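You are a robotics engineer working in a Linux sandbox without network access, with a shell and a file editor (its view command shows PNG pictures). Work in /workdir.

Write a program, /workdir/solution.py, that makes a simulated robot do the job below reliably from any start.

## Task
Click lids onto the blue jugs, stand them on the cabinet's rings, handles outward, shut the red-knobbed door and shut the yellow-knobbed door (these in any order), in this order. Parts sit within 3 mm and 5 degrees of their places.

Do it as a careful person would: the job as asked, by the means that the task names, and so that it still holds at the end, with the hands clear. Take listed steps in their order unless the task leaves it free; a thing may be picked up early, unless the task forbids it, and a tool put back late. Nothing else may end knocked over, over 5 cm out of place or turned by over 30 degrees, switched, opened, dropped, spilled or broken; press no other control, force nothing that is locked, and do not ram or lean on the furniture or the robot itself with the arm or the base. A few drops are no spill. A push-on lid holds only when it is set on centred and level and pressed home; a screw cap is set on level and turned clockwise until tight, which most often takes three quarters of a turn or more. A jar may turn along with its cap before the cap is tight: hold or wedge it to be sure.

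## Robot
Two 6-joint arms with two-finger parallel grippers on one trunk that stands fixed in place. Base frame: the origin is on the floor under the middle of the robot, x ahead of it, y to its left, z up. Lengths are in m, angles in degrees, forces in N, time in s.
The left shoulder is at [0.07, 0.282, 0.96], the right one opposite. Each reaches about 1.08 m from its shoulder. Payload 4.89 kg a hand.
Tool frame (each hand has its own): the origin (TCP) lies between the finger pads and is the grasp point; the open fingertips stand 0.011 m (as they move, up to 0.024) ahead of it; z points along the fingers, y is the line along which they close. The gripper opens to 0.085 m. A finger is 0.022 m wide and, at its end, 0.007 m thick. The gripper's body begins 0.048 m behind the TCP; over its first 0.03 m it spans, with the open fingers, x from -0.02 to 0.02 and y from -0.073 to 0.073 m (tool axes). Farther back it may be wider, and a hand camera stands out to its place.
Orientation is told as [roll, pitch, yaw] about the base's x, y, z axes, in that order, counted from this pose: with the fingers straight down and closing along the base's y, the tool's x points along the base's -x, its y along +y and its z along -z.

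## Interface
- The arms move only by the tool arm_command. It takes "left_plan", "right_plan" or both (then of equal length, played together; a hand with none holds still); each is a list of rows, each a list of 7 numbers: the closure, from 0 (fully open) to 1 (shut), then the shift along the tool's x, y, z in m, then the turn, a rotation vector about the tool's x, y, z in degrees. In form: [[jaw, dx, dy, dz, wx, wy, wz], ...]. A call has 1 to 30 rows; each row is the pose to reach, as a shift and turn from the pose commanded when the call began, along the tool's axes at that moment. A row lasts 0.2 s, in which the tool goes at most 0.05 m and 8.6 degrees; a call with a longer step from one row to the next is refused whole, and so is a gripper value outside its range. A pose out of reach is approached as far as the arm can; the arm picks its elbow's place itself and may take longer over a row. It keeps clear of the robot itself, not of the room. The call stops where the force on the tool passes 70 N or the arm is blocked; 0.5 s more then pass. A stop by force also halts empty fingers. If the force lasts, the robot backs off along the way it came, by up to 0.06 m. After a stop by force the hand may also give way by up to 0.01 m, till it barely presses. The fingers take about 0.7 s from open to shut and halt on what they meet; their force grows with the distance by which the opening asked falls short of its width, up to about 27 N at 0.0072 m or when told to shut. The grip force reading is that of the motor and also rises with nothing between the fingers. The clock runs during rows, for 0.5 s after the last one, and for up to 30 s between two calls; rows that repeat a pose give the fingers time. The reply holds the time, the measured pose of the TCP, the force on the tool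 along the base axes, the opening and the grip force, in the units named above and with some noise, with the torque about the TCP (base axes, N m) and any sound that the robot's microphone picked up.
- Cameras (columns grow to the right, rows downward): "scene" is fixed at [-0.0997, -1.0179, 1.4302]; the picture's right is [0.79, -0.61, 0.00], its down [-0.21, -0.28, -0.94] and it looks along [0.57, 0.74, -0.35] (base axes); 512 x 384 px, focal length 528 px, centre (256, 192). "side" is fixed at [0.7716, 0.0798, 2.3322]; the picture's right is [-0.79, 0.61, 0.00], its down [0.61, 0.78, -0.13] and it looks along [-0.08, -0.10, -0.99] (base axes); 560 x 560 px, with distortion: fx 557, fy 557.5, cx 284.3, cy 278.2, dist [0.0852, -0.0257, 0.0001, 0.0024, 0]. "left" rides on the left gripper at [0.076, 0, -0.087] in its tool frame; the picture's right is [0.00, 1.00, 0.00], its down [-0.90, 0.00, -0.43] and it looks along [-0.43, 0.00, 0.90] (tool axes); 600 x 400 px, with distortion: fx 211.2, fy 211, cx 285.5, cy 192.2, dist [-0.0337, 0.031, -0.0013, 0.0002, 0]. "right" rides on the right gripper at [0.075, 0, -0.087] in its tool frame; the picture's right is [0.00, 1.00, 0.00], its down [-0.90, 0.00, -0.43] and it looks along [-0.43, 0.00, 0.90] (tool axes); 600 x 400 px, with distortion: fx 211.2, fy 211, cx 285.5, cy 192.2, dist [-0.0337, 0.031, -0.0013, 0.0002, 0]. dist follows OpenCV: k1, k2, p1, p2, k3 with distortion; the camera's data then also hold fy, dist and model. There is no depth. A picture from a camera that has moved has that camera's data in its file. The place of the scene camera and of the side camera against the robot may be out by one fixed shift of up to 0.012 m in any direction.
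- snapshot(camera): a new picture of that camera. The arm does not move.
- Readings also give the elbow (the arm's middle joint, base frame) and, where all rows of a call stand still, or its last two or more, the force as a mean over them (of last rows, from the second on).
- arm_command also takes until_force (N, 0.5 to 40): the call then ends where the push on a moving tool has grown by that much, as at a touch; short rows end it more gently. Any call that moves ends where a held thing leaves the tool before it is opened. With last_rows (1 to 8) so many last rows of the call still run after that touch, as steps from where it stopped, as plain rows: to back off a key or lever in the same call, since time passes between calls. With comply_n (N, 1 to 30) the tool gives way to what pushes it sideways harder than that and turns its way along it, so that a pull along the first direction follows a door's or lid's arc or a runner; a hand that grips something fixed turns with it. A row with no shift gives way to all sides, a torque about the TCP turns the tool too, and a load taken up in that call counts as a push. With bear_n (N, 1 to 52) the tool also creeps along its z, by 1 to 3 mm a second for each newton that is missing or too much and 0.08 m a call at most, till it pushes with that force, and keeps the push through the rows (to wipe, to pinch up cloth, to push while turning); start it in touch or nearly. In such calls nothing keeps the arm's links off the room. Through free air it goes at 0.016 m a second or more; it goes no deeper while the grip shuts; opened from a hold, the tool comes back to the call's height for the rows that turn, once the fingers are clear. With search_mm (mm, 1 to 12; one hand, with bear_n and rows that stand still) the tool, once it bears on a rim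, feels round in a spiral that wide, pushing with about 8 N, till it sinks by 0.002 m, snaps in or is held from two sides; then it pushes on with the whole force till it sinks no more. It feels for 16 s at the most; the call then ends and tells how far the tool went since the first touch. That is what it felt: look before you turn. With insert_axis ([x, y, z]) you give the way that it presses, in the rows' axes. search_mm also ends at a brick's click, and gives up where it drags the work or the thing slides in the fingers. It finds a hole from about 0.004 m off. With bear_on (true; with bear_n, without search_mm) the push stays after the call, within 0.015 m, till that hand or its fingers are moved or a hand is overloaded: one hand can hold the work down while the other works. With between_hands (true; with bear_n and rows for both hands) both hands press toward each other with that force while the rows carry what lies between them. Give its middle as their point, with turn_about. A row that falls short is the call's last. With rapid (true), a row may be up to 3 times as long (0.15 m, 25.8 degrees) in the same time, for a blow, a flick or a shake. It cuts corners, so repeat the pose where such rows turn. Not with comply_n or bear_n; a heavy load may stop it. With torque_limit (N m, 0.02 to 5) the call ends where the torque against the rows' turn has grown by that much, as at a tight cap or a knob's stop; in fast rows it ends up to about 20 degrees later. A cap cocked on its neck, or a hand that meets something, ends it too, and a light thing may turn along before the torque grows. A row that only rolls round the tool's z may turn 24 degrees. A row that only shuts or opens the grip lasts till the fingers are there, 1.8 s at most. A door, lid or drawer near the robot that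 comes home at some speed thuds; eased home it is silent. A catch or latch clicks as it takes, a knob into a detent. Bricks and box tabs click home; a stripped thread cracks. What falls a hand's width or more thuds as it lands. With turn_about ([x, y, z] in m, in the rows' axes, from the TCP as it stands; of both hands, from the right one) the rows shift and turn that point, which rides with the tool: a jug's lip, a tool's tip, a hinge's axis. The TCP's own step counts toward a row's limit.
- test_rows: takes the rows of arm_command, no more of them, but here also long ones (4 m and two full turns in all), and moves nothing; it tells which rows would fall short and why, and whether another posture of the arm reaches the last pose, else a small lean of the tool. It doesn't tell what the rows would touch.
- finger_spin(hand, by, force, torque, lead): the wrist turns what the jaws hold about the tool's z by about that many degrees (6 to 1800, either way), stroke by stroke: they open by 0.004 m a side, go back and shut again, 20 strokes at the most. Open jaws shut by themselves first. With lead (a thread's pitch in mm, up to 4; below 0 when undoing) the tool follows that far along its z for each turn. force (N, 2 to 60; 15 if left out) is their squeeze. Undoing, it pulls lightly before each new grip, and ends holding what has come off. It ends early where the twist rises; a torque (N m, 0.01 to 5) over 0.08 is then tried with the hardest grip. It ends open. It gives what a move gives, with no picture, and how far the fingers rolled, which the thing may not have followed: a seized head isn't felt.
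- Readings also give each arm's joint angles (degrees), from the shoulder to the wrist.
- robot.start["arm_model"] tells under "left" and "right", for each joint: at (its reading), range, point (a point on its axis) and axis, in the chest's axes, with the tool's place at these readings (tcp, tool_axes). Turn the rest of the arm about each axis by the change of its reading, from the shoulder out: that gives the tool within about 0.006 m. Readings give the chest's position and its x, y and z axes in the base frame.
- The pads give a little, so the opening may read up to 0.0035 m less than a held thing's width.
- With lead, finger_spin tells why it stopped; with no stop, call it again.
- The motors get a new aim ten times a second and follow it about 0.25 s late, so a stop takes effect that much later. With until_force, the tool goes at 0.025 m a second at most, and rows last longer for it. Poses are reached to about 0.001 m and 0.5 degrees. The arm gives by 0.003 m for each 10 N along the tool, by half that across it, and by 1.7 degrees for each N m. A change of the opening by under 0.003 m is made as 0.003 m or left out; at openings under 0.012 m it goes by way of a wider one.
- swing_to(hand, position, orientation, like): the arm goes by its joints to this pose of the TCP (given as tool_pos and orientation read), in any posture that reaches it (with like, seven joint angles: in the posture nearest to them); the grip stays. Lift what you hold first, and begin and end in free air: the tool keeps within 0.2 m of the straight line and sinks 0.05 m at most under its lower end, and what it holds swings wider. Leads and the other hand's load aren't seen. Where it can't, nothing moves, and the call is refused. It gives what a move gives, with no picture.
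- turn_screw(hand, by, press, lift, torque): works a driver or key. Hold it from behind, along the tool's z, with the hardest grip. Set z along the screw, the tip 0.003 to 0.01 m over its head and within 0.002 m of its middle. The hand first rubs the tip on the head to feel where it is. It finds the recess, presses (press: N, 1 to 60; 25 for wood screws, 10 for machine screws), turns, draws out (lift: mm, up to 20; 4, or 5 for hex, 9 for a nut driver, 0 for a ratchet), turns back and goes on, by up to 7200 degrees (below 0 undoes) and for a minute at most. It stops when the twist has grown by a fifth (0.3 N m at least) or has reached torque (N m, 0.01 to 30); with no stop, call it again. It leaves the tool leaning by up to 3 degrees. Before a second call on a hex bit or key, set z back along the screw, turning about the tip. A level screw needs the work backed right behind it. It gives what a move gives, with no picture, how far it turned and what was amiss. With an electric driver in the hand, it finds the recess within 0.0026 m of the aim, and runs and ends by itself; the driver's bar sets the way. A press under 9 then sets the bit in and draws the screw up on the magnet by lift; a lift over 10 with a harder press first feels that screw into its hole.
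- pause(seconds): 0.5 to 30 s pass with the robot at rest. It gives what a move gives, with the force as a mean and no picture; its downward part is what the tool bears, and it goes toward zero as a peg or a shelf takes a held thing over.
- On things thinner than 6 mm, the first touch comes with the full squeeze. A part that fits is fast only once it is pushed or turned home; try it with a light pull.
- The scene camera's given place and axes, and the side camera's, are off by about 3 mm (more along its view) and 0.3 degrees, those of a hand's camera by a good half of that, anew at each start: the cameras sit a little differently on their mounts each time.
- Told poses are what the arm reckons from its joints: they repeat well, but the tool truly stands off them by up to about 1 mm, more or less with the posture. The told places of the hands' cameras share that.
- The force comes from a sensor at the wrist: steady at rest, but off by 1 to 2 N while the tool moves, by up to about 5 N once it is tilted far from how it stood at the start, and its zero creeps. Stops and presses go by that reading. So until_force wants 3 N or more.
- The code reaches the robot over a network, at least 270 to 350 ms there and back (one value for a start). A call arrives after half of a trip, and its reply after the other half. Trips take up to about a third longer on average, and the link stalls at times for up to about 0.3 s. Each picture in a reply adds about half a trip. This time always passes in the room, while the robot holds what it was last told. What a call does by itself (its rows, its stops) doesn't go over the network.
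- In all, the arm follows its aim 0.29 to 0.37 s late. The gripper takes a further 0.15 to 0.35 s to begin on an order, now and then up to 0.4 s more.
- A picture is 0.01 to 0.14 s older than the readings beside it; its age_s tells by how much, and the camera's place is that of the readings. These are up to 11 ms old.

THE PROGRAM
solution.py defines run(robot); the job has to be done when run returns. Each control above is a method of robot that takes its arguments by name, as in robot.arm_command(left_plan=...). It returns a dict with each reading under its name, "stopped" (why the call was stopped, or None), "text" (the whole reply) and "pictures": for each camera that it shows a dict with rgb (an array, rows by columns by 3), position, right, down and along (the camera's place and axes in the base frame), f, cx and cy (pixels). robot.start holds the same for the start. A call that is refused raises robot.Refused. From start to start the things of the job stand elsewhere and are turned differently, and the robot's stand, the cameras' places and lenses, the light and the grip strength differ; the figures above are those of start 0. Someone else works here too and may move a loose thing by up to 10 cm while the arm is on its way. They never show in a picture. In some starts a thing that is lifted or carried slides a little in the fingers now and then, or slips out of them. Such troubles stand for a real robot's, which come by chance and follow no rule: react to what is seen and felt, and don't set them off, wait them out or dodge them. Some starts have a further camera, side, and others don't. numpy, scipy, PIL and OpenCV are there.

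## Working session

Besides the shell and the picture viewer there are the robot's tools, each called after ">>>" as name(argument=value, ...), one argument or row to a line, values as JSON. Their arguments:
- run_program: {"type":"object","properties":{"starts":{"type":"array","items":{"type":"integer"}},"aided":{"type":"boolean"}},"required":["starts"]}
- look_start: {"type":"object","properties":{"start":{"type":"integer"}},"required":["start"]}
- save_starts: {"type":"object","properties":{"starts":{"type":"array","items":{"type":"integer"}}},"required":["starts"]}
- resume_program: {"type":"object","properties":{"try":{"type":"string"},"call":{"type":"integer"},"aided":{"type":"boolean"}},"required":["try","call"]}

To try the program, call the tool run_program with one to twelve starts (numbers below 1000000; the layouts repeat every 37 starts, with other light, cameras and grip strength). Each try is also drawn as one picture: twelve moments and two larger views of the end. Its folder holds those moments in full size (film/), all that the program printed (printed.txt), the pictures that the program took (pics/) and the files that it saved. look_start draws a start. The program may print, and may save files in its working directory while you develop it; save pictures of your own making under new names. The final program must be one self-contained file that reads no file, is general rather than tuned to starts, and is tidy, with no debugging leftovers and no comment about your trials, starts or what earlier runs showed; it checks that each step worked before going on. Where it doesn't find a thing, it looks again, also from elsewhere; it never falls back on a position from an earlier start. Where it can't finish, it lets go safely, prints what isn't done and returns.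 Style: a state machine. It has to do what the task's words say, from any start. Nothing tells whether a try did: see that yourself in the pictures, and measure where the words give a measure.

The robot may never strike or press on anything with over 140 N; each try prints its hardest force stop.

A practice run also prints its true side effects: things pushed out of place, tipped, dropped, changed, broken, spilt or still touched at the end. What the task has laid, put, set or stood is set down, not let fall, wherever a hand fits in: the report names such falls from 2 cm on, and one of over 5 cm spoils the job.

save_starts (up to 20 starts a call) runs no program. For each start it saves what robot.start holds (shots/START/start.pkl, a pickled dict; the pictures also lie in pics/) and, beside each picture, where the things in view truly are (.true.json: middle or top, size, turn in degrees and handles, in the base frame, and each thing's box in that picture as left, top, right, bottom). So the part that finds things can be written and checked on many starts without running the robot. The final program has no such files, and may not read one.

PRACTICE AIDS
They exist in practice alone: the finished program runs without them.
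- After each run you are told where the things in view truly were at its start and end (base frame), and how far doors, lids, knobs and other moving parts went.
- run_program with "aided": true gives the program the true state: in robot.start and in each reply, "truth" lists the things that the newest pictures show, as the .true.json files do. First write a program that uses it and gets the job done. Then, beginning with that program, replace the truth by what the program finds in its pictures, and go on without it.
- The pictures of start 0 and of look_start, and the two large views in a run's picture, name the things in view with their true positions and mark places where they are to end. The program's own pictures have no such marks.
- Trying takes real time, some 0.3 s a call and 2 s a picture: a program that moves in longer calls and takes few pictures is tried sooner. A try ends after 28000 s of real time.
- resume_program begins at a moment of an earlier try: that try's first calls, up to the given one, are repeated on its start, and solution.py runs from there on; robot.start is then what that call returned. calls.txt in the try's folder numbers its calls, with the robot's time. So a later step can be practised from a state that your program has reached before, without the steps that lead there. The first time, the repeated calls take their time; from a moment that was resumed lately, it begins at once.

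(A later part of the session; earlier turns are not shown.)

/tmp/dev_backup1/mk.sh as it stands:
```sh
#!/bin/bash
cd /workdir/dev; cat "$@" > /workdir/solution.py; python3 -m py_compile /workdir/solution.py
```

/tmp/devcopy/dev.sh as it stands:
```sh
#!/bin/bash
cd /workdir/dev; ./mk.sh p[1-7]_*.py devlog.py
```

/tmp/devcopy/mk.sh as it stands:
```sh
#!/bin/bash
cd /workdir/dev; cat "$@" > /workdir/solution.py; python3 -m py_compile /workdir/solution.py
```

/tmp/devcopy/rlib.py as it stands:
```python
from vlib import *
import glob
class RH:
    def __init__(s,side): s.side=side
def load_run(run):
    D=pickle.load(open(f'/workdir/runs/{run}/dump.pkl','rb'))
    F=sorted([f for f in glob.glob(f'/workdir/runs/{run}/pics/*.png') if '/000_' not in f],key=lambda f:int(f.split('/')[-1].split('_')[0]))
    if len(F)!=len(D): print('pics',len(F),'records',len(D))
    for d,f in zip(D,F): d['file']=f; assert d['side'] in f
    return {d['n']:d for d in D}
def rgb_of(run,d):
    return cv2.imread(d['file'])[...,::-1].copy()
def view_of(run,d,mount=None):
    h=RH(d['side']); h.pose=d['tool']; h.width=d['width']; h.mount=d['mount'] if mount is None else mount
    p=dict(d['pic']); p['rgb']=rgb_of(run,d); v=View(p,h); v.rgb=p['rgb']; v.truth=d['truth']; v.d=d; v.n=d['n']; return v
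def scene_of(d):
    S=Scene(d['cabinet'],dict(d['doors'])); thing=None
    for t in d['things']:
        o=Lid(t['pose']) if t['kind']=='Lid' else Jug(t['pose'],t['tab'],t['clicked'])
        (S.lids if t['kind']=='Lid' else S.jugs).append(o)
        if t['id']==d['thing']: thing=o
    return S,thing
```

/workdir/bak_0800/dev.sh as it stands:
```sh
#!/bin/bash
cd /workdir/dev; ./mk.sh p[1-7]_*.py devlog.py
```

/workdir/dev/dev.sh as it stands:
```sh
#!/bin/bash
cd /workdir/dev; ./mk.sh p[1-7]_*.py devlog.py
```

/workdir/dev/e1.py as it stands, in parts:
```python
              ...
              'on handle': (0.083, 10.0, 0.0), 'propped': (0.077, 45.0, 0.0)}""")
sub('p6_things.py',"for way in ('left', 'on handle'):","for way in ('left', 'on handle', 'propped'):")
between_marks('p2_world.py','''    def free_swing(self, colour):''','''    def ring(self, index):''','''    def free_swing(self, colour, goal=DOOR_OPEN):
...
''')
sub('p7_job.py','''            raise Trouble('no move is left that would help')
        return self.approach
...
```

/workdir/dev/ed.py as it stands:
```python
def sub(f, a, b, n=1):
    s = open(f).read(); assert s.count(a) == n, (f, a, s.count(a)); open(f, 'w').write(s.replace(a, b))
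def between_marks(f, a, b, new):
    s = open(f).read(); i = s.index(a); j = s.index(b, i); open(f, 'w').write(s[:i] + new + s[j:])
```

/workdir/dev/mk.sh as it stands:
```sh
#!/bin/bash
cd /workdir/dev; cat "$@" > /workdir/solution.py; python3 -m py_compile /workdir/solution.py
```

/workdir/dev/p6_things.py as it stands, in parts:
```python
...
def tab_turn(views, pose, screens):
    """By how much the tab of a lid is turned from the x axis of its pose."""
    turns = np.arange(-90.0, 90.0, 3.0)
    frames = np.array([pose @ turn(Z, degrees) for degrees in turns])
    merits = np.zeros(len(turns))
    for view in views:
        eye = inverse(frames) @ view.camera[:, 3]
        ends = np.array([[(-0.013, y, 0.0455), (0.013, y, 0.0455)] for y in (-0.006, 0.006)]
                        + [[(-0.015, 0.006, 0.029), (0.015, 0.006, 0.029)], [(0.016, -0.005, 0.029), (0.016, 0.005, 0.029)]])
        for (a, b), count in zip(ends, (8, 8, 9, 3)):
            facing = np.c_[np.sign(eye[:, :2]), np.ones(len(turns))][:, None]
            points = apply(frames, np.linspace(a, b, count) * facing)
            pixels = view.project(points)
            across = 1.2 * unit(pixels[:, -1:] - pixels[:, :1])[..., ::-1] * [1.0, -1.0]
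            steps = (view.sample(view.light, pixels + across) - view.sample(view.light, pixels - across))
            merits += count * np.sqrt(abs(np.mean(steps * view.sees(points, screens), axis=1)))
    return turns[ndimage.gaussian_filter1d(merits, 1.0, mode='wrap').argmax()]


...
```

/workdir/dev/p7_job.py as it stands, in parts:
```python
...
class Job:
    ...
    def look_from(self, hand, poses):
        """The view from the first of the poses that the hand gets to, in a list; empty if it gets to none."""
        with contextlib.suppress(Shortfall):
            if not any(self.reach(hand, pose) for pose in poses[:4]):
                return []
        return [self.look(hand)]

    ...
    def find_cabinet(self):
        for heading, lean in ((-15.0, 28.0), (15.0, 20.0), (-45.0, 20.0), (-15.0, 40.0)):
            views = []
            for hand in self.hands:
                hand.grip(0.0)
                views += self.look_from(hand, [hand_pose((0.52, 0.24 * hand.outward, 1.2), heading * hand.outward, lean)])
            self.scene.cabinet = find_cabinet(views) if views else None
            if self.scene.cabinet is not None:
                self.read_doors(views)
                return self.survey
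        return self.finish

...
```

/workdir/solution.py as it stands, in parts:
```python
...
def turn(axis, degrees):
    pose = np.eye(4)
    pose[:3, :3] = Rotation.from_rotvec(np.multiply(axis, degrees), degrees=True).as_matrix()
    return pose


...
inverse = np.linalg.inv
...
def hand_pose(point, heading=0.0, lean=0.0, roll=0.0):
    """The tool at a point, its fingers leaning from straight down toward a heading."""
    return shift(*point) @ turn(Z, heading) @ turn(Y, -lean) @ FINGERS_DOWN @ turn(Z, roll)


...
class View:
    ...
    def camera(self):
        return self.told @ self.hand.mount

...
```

```bash
cd /workdir/dev; python3 - <<'EOF'
from ed import *
sub('p6_things.py','''    turns = np.arange(-90.0, 90.0, 3.0)
    frames = np.array([pose @ turn(Z, degrees) for degrees in turns])
    merits = np.zeros(len(turns))
    for view in views:
        eye = inverse(frames) @ view.camera[:, 3]
        ends = np.array([[(-0.013, y, 0.0455), (0.013, y, 0.0455)] for y in (-0.006, 0.006)]
                        + [[(-0.015, 0.006, 0.029), (0.015, 0.006, 0.029)], [(0.016, -0.005, 0.029), (0.016, 0.005, 0.029)]])
        for (a, b), count in zip(ends, (8, 8, 9, 3)):
''','''    turns = np.arange(-90.0, 90.0, 3.0)
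    frames = np.array([pose @ turn(Z, degrees) for degrees in turns])
    edges = [((-0.013, -0.006, 0.0455), (0.013, -0.006, 0.0455), 8),
             ((-0.013, 0.006, 0.0455), (0.013, 0.006, 0.0455), 8),
             ((-0.015, 0.006, 0.029), (0.015, 0.006, 0.029), 9),
             ((0.016, -0.005, 0.029), (0.016, 0.005, 0.029), 3)]
    merits = np.zeros(len(turns))
    for view in views:
        eye = inverse(frames) @ view.camera[:, 3]
        for a, b, count in edges:
''')
sub('p7_job.py','''                views += self.look_from(hand, [hand_pose((0.52, 0.24 * hand.outward, 1.2), heading * hand.outward, lean)])
''','''                pose = hand_pose((0.52, 0.24 * hand.outward, 1.2), heading * hand.outward, lean)
                views += self.look_from(hand, [pose])
''')
EOF
./mk.sh p[1-7]_*.py; wc /workdir/solution.py
python3 - <<'EOF'
import ast,re,collections
src=open('/workdir/solution.py').read()
t=ast.parse(src)
names=collections.Counter(re.findall(r'[A-Za-z_][A-Za-z_0-9]*',src))
for n in ast.walk(t):
    if isinstance(n,(ast.FunctionDef,ast.ClassDef)) and names[n.name]<2: print('unused def',n.name)
    if isinstance(n,ast.Name) and isinstance(n.ctx,ast.Store) and names[n.id]<2: print('unused name',n.id,n.lineno)
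    if isinstance(n,ast.Attribute) and isinstance(n.ctx,ast.Store) and names[n.attr]<2: print('unused attr',n.attr,n.lineno)
    if isinstance(n,(ast.Import,ast.ImportFrom)):
        for a in n.names:
            if names[a.asname or a.name]<2: print('unused import',a.name)
# unused locals / args
for f in ast.walk(t):
    if isinstance(f,ast.FunctionDef):
        st={n.id for n in ast.walk(f) if isinstance(n,ast.Name) and isinstance(n.ctx,ast.Store)}|{a.arg for a in f.args.args}
        ld={n.id for n in ast.walk(f) if isinstance(n,ast.Name) and isinstance(n.ctx,ast.Load)}
        u=st-ld-{'_','self'}
        if u: print(f.name,u)
EOF
sleep 240; cat o1.txt o2.txt
```

```text
  2203  12685 109012 /workdir/solution.py
0 OK 9 36s r-LID0 l-LID15 r-flat30>105(0.37,-0.13) r-LID15 l-tab0>0(-0.00,-0.09) r-RING65 r-RING55 r-tab15>15(0.11,-0.09) r-RING65
11 OK 10 29s r-LID0 r-LID15 l-rim86>0(-0.37,0.08) r-LID0 r-tab15>15(0.37,-0.06) r-RING65 l-tab0>0(-0.11,-0.09) r-RING65 l-tab0>0(-0.11,-0.09) r-RING65
13 OK 10 20s r-LID15 r-LID28 r-flat24>90(-0.56,-0.12) r-LID0 l-tab0>0(-0.37,0.08) r-RING65 r-tab28>28(0.11,-0.08) r-RING65 l-tab0>0(-0.37,0.01) r-RING65
16 OK 10 22s r-LID0 l-handle10>10(-0.37,0.01) l-LID0 l-rim86>0(-0.11,-0.09) l-LID0 l-RING65 r-tab0>0(0.11,-0.08) l-RING65 l-tab0>0(-0.11,-0.09) r-RING65
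2 OK 8 19s r-LID15 r-LID0 r-LID15 l-tab0>0(-0.11,-0.09) r-RING65 l-tab0>0(-0.11,-0.09) r-RING65 r-RING55
3 OK 10 27s r-LID0 l-LID15 r-flat35>35(-0.00,-0.09) r-LID0 l-tab0>0(-0.00,-0.09) r-RING65 l-tab0>0(-0.11,-0.09) r-RING65 l-tab15>15(-0.00,-0.09) r-RING65
5 OK 10 31s r-LID0 r-LID15 l-handle10>10(-0.49,-0.12) r-LID15 l-tab0>0(-0.11,-0.08) r-RING65 r-tab0>0(0.37,-0.12) r-RING65 l-tab0>0(-0.11,-0.08) r-RING65
6 OK 9 20s r-LID0 r-LID0 r-LID15 l-tab0>0(-0.11,-0.08) r-RING65 l-tab0>0(-0.37,0.08) r-RING65 r-tab15>15(0.11,-0.08) r-RING65
7 OK 9 26s r-LID0 r-LID15 r-LID15 r-tab15>15(0.00,-0.08) r-RING65 l-tab0>0(-0.11,-0.08) r-RING65 l-tab0>0(-0.37,0.08) r-RING65
8 OK 9 17s r-LID0 r-LID15 r-shelve65>65(0.37,-0.06) r-LID28 l-tab0>0(-0.00,-0.09) r-RING65 l-tab0>0(-0.37,-0.06) r-RING65 r-RING65
23 OK 10 31s r-LID0 l-shelve65>65(-0.37,-0.06) l-LID15 l-rim85>15(-0.49,0.08) l-LID0 r-tab15>15(0.11,-0.08) l-RING65 l-RING55 l-shelve65>65(-0.37,-0.06) r-RING65
28 OK 10 23s r-LID0 r-LID15 l-rim86>0(-0.37,0.08) r-LID0 r-tab0>0(-0.11,-0.09) r-RING65 l-tab0>0(-0.37,0.08) r-RING65 r-tab15>15(0.37,-0.06) r-RING65
32 OK 9 29s r-LID0 l-rim86>0(-0.37,-0.06) l-LID0 l-rim67>15(0.11,-0.08) r-LID0 r-tab0>0(-0.00,-0.08) l-RING65 l-RING65 r-RING65
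34 OK 10 29s r-LID0 l-LID15 l-rim88>15(-0.49,-0.06) l-LID15 l-tab0>0(-0.11,-0.09) r-RING65 r-tab15>15(0.11,-0.08) l-RING65 l-tab0>0(-0.37,-0.06) r-RING65
20 OK 10 24s r-LID0 r-LID28 l-shelve65>65(-0.30,0.08) r-LID15 l-tab0>0(-0.11,-0.08) r-RING65 r-tab28>28(0.11,-0.08) r-RING65 l-tab0>0(-0.11,-0.08) r-RING65
21 OK 8 24s r-LID0 r-LID15 r-LID15 l-tab0>0(-0.11,-0.09) r-RING65 r-RING65 r-tab28>28(0.11,-0.09) r-RING65
22 OK 9 19s r-LID0 r-LID0 r-LID40 l-tab0>0(-0.11,-0.09) r-RING65 r-tab40>40(0.11,-0.09) r-RING65 l-tab0>0(-0.37,-0.06) r-RING65
24 OK 9 21s l-LID15 r-LID0 r-LID28 r-tab28>28(0.11,-0.09) r-RING65 l-tab0>0(-0.11,-0.09) r-RING65 l-tab0>0(-0.11,-0.09) r-RING65
26 OK 9 25s r-LID0 l-LID15 l-handle10>10(-0.11,-0.09) l-LID0 r-RING65 r-tab0>0(0.11,-0.08) l-RING65 l-shelve65>65(-0.11,-0.09) r-RING65
27 OK 9 22s r-LID0 r-LID15 r-LID0 l-tab0>0(-0.11,-0.08) r-RING65 r-handle10>10(0.11,-0.08) r-RING65 l-tab0>0(-0.11,-0.08) r-RING65
```

```bash
cd /workdir/dev; sleep 150; tail -n +11 o1.txt; tail -n +11 o2.txt; pgrep -f offplan
```

```text
9 OK 9 30s r-LID0 r-LID15 r-LID15 l-tab0>0(-0.11,-0.08) r-RING65 r-tab0>0(-0.11,-0.08) r-RING65 r-tab15>15(0.11,-0.08) r-RING65
10 OK 9 18s r-LID0 r-LID15 r-LID28 r-tab28>28(0.11,-0.08) r-RING65 l-tab0>0(-0.11,-0.08) r-RING65 l-tab0>0(-0.11,-0.08) r-RING65
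12 OK 8 22s r-LID0 r-LID0 r-LID0 l-tab0>0(-0.11,-0.08) r-RING65 r-RING65 l-tab0>0(-0.37,0.08) r-RING65
14 OK 9 20s r-LID0 r-LID15 r-LID28 l-tab0>0(-0.11,-0.09) r-RING65 l-tab0>0(-0.37,0.08) r-RING65 r-tab28>28(0.00,-0.09) r-RING65
15 OK 9 24s r-LID0 r-LID15 r-shelve65>65(0.37,-0.06) r-LID15 l-tab0>0(-0.11,-0.08) r-RING65 r-RING65 l-tab0>0(-0.11,-0.08) r-RING65
17 OK 12 27s r-LID15 r-LID0 CLEAR l-tab0>0(-0.49,0.08) l-handle25>25(-0.37,-0.06) l-LID0 r-tab0>0(-0.11,-0.09) r-RING65 r-tab28>28(0.11,-0.08) r-RING65 l-tab0>0(-0.37,0.08) r-RING65
19 OK 9 20s r-LID0 r-LID15 r-LID15 l-tab0>0(-0.11,-0.08) r-RING65 r-tab28>28(0.11,-0.08) r-RING65 r-tab0>0(-0.11,-0.08) r-RING65
29 OK 9 26s r-LID0 r-LID0 l-handle40>40(-0.37,-0.06) r-LID15 l-tab0>0(-0.11,-0.09) r-RING65 r-tab0>0(0.37,-0.06) r-RING65 r-RING55
30 OK 8 31s r-LID0 r-LID0 r-LID0 l-tab0>0(-0.11,-0.08) r-RING65 l-tab0>0(-0.37,0.08) r-RING65 r-RING65
31 OK 10 27s r-LID0 r-rim30>30(0.37,-0.06) r-LID15 l-handle10>10(-0.11,-0.09) r-LID0 r-RING65 r-tab0>0(-0.11,-0.09) r-RING65 r-tab28>28(-0.00,-0.09) r-RING65
33 OK 8 21s r-LID0 r-LID15 r-LID15 r-tab28>28(0.11,-0.08) r-RING65 l-tab0>0(-0.11,-0.08) r-RING65 r-RING55
35 OK 10 30s r-LID0 r-LID15 l-handle10>10(-0.49,-0.12) l-LID0 r-tab15>15(0.37,-0.12) r-RING65 l-tab0>0(-0.11,-0.08) r-RING65 l-tab0>0(0.00,-0.09) r-RING65
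36 OK 9 26s r-LID0 r-LID15 r-LID0 r-tab28>28(0.11,-0.09) r-RING65 l-tab0>0(-0.11,-0.09) r-RING65 l-tab0>0(-0.11,-0.09) r-RING65
```

```bash
cd /workdir/dev; ./dev.sh; export OMP_NUM_THREADS=1; timeout 550 python3 stock.py 019_start137 019_start130 019_start124 2>&1 | tail -20
```

```text
019_start137 0 n14 34s  J 1/2 | J 2/2 | J 2/2 | L 2 | L 2 | L 3
019_start137 1 n8 49s  J 2/3 | J 2/2 | ly 2/2 | L 2 | L 1 | L 2
019_start137 2 n8 53s  J 2/3 | J 2/2 | ly 3/3 | L 2 | L 2 | L 1
019_start137 3 n16 52s  J 2/3 | J 2/1 | ly 2/2 | L 2 | L 2 | L 1
019_start137 4 n8 38s  J 2/3 | J 2/2 | ly 2/2 | L 2 | L 2 | L 1
019_start137 5 n8 46s  J 3/3 | J 2/2 | ly 2/2 | L 2 | L 2 | L 1
019_start137 6 n8 38s  J 3/3 | J 2/2 | ly 2/3 | L 2 | L 2 | L 2
019_start137 7 n8 37s  J 2/3 | J 2/1 | ly 2/2 | L 2 | L 2 | L 1
019_start137 8 n8 42s  J 2/3 | J 2/2 | ly 2/2 | L 2 | L 1 | L 1
019_start130 0 n14 19s  J 3/3 | J 3/3 | J 3/2 | L 3 | L 2 | L 2
019_start130 1 n8 26s  J 4/2 | J 3/2 | J 3/2 | L 3 | L 3 | L 3
019_start130 2 n8 28s MISS J 3/2 | J 3/2 | BAD ly 34/152 | L 3 | L 2
019_start130 3 n56 54s MISS J 3/3 | BAD ly 32/154 | BAD ly 104/187 | L 3
019_start124 0 n14 24s  J 2/1 | J 2/1 | ly 4/4 | L 1 | L 1 | L 1
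019_start124 1 n8 27s  J 2/1 | J 2/1 | J 2/2 | L 2 | L 1 | L 2
019_start124 2 n56 67s MISS J 2/1 | J 2/2 | BAD ly 172/188 | L 2 | L 1
```

```bash
cd /workdir/dev; grep -n -A12 "FORCED" /workdir/runs/019_start124/log.txt | cut -c1-220 | head -60; echo; grep -n -A30 "FORCED" /workdir/runs/019_start130/log.txt | cut -c1-220 | head -70; cat vlib.py pics.py
```

```text
138:FORCED DROP at [272.8 -99.5 281. ] tab
139-TROUBLE carry forced drop
140- recover #244 t=575 real=752 
141- survey #248 t=587 real=757 
142-    door red 110.55160795698615 [112.0]
143-    door yellow 103.90274777743637 [105.6]
144-  stock from 8 views; doors {'red': 110.55160795698615, 'yellow': 103.90274777743637} cabinet [815.4  16.2 721.1] -45.0 [([0.685, 0.145, 0.722], 112.0), ([0.944, -0.114, 0.722], 105.6)]
145-     Jug [-561.5 -124.8  -12. ] kept 86.14071820876262 True err [ 0.7 -0.  -1.4] [-0.5  1.  -0.9] dyaw -1 tilt 0/0
146-     Jug [ 292.  -107.9    0. ]  -87.0 True err [-1.4 -1.  -1.4] [-0.  -0.2 -0.9] dyaw -1 tilt 0/0
147-     Jug [ 0.4 94.1 10.2] kept 13.306233969124008 True err [-0.8  0.3 -1.3] [-0.6 -0.5 -0.8] dyaw 0 tilt 0/0
148- choose #269 t=628 real=832 
149-APPROACH #269 t=628 real=841 left Jug tab 0>0 (-0.56,-0.12)>(-0.37,0.01)  c4.3
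150-    locate #273 Jug n1 sup 0.73/0.73 cnt 178 moved [ 0.1 -0.2  0. ] 1.1deg err [ 0.8 -0.6 -1.4] [-0.  -0.7 -0.9] dyaw -0 tilt 0/0

103:FORCED DROP at [-188.9   23.7  299.9] tab
104-TROUBLE carry forced drop
105- recover #186 t=460 real=654 
106- survey #189 t=469 real=660 
107-    door red 110.3273211439926 [112.0]
108-    door yellow 110.26289272887124 [112.0]
109-  stock from 8 views; doors {'red': 110.3273211439926, 'yellow': 110.26289272887124} cabinet [779.2  51.4 720.3] -44.9 [([0.649, 0.181, 0.722], 112.0), ([0.909, -0.079, 0.722], 112.0)]
110-     Jug [-395.3 -137.5    0. ] kept 25.69114550490616 True err [-2.1 -1.4 -2.2] [-0.6 -1.1 -1.7] dyaw 1 tilt 0/0
111-     Jug [ 385.2 -105.6    0. ] kept 131.32050025188602 True err [-1.2 -0.6 -2.2] [-0.5  0.  -1.7] dyaw -1 tilt 0/0
112-     Jug [-241.9  213.1   27.4]  113.18873116242992 True err [-31.9 -11.4   1.7] [-141.7  -52.7   14.8] dyaw 11 tilt 86/89
113- choose #210 t=509 real=765 
114-APPROACH #210 t=509 real=768 right Jug tab 15>15 (0.39,-0.11)>(0.11,-0.09)  c4.3
115-    locate #213 Jug n1 sup 0.95/0.95 cnt 194 moved [2.5 1.  0. ] 0.7deg err [ 1.1  0.4 -2.2] [ 1.   1.1 -1.7] dyaw 0 tilt 0/0
116-    locate #215 Jug n2 sup 0.93/0.96 cnt 210 moved [0.1 0.2 0. ] 0.2deg err [ 1.1  0.6 -2.2] [ 0.9  1.3 -1.7] dyaw 0 tilt 0/0
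117- take #216 t=553 real=794 
118-    locate #218 Jug n1 sup 0.91/0.91 cnt 160 moved [ 0.1 -0.1  0. ] 0.3deg err [ 1.1  0.5 -2.2] [ 0.6  1.2 -1.7] dyaw 1 tilt 0/0
119-    held #221 Jug sup 0.91 cnt 173 w 0.0121 Fz -0.1 moved [-2.9  3.6  0.2] 1.6deg err [ 0.5  1.1 -1.4] [-0.3  1.4 -1.7] dyaw 0 tilt 1/1
120- carry #221 t=562 real=803 
121-    held #225 Jug sup 0.90 cnt 175 w 0.0121 Fz 1.0 moved [-0.1  0.5  0.4] 0.1deg err [-1.   1.3 -0.8] [-1.5  0.4 -1.1] dyaw 0 tilt 1/0
122- set_down #225 t=576 real=824 
123-      #229 r stop='touch' F=[-1.9 -0.5  1.8] w=0.0121 [] 
124-    feel left 7.4
125-    lowered to 0.4
126-    locate #232 Jug n1 sup 0.90/0.90 cnt 208 moved [ 1.2 -0.2  0. ] 0.4deg err [-1.2  1.  -2.2] [-1.9  0.8 -1.7] dyaw 0 tilt 0/0
127- choose #232 t=589 real=837 
128-APPROACH #232 t=589 real=837 right Jug shelve 65>65 (0.11,-0.08)>(0.00,0.09)  c2.0
129-    locate #235 Jug n1 sup 0.92/0.92 cnt 203 moved [-0.5 -1.2  0. ] 0.5deg err [-1.6 -0.1 -2.2] [-2.2  0.3 -1.7] dyaw -0 tilt 0/0
130-    locate #238 Jug n2 sup 0.86/0.86 cnt 159 moved [-0.1 -0.   0. ] 0.1deg err [-1.8 -0.1 -2.2] [-2.3  0.3 -1.7] dyaw -0 tilt 0/0
131- take #239 t=604 real=847 
132-    locate #241 Jug n1 sup 0.78/0.78 cnt 141 moved [ 2.3 -0.6  0. ] 0.0deg err [ 0.6 -0.7 -2.2] [ 0.  -0.3 -1.7] dyaw -0 tilt 0/0
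133-    held #244 Jug sup 0.75 cnt 149 w 0.0226 Fz 1.3 moved [1.1 0.2 1.5] 0.3deg err [-0.6  0.6 -0.4] [-1.5  0.2 -0.6] dyaw 0 tilt 1/1
from lib import *
from view import *
import time
class FH:
    def __init__(s,side): s.side=side; s.mount=np.eye(4)
def views_of(run):
    D=pickle.load(open(f'/workdir/runs/{run}/dump.pkl','rb')); H={k:FH(k) for k in('left','right')}; V=[]
    for d in D:
        h=H[d['side']]; h.pose=d['tool']; h.width=d['width']; v=View(d['pic'],h); v.rgb=d['pic']['rgb']; v.tag=d['tag']; v.truth=d.get('truth'); v.d=d; V.append(v)
    return V,H
def start_of(run): return int(run.split('start')[1])
R8=['008_start%d'%n for n in (0,3,8,16,21,28,32,35)]
def bluepic(v): return cv2.cvtColor(np.clip(128+v.blue*400,0,255).astype(np.uint8),cv2.COLOR_GRAY2RGB)
def crop(im,c,r,sc):
    M=np.float32([[sc,0,r*sc-c[0]*sc],[0,sc,r*sc-c[1]*sc]]); return cv2.warpAffine(im,M,(2*r*sc,2*r*sc),flags=cv2.INTER_CUBIC),M
def dots(im,px,M=None,col=(255,0,0),r=1):
    if M is not None: px=px@M[:,:2].T+M[:,2]
    for p in px: cv2.circle(im,tuple(int(round(x*8)) for x in p),r*8,col,-1,cv2.LINE_AA,3)
np.set_printoptions(precision=2,suppress=True,linewidth=200)
def calibrated(run):
    V,H=views_of(run); s,T=load(start_of(run)); S=truth_scene(T); S2=Scene(S.cabinet.copy(),dict(S.doors))
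    calibrate([v for v in V if v.tag in('calib','first','survey')],S2,list(H.values()))
    return V,H,S,S2
def overlay(v,shape,pose,screens=(),r=None,sc=4,f=None,size=450):
    p,n,l=shape.outline(v,pose); seen=v.sees(apply(pose,p),screens); px=v.project(apply(pose,p))
    c=(px.min(0)+px.max(0))/2; r=int(np.ptp(px,axis=0).max()/2+8)
    im,M=crop((f or (lambda v:bright(v.rgb)))(v),c,r,6); k=size/im.shape[0]; im=cv2.resize(im,(size,size),interpolation=cv2.INTER_AREA); M=M*k
    dots(im,px[seen],M); dots(im,px[~seen],M,(255,255,0)); return im
def compare(things,S):
    out=[]; T=S.jugs+S.lids; used=set()
    for t in things:
        m=min(T,key=lambda u:np.linalg.norm(u.middle-t.middle)+(type(u)!=type(t))); d=np.linalg.norm(m.middle-t.middle)*1000
        if d<30: used.add(m)
        out.append('%s%s %.2f d%.1f%s'%('FALSE ' if d>=30 else '','L' if isinstance(t,Lid) else ('J' if t.upright else 'lyJ')+'+'*t.lidded,getattr(t,'support',0),d,'' if isinstance(t,Lid) else ' a%.0f'%gap(m.pose,t.pose)[1]))
    return ' | '.join(out)+''.join(' MISSING %s%s'%(type(m).__name__,S.local(m.middle)) for m in T if m not in used)
from rlib import *
run=sys.argv[1]; D=load_run(run); ims=[]
for n in map(int,sys.argv[2].split(',')):
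    d=D[n]; im=bright(rgb_of(run,d)).copy(); cv2.putText(im,f"{n} {d['state']}",(5,18),0,0.6,(255,255,0),1)
    if len(sys.argv)>3:
        v=view_of(run,d); S,th=scene_of(d)
        for t in S.jugs+S.lids:
            if (inverse(v.camera)@t.pose)[2,3]>0.03:
                p,_,_=shape_of(t).outline(v,t.pose); w=apply(t.pose,p); dots(im,v.project(w)[v.sees(w,S.screens((t,)))][::2])
    ims.append(im)
montage(ims,3 if len(ims)>4 else 2)
```

```bash
cd /workdir/dev; ./dev.sh
```

```text
(no output)
```

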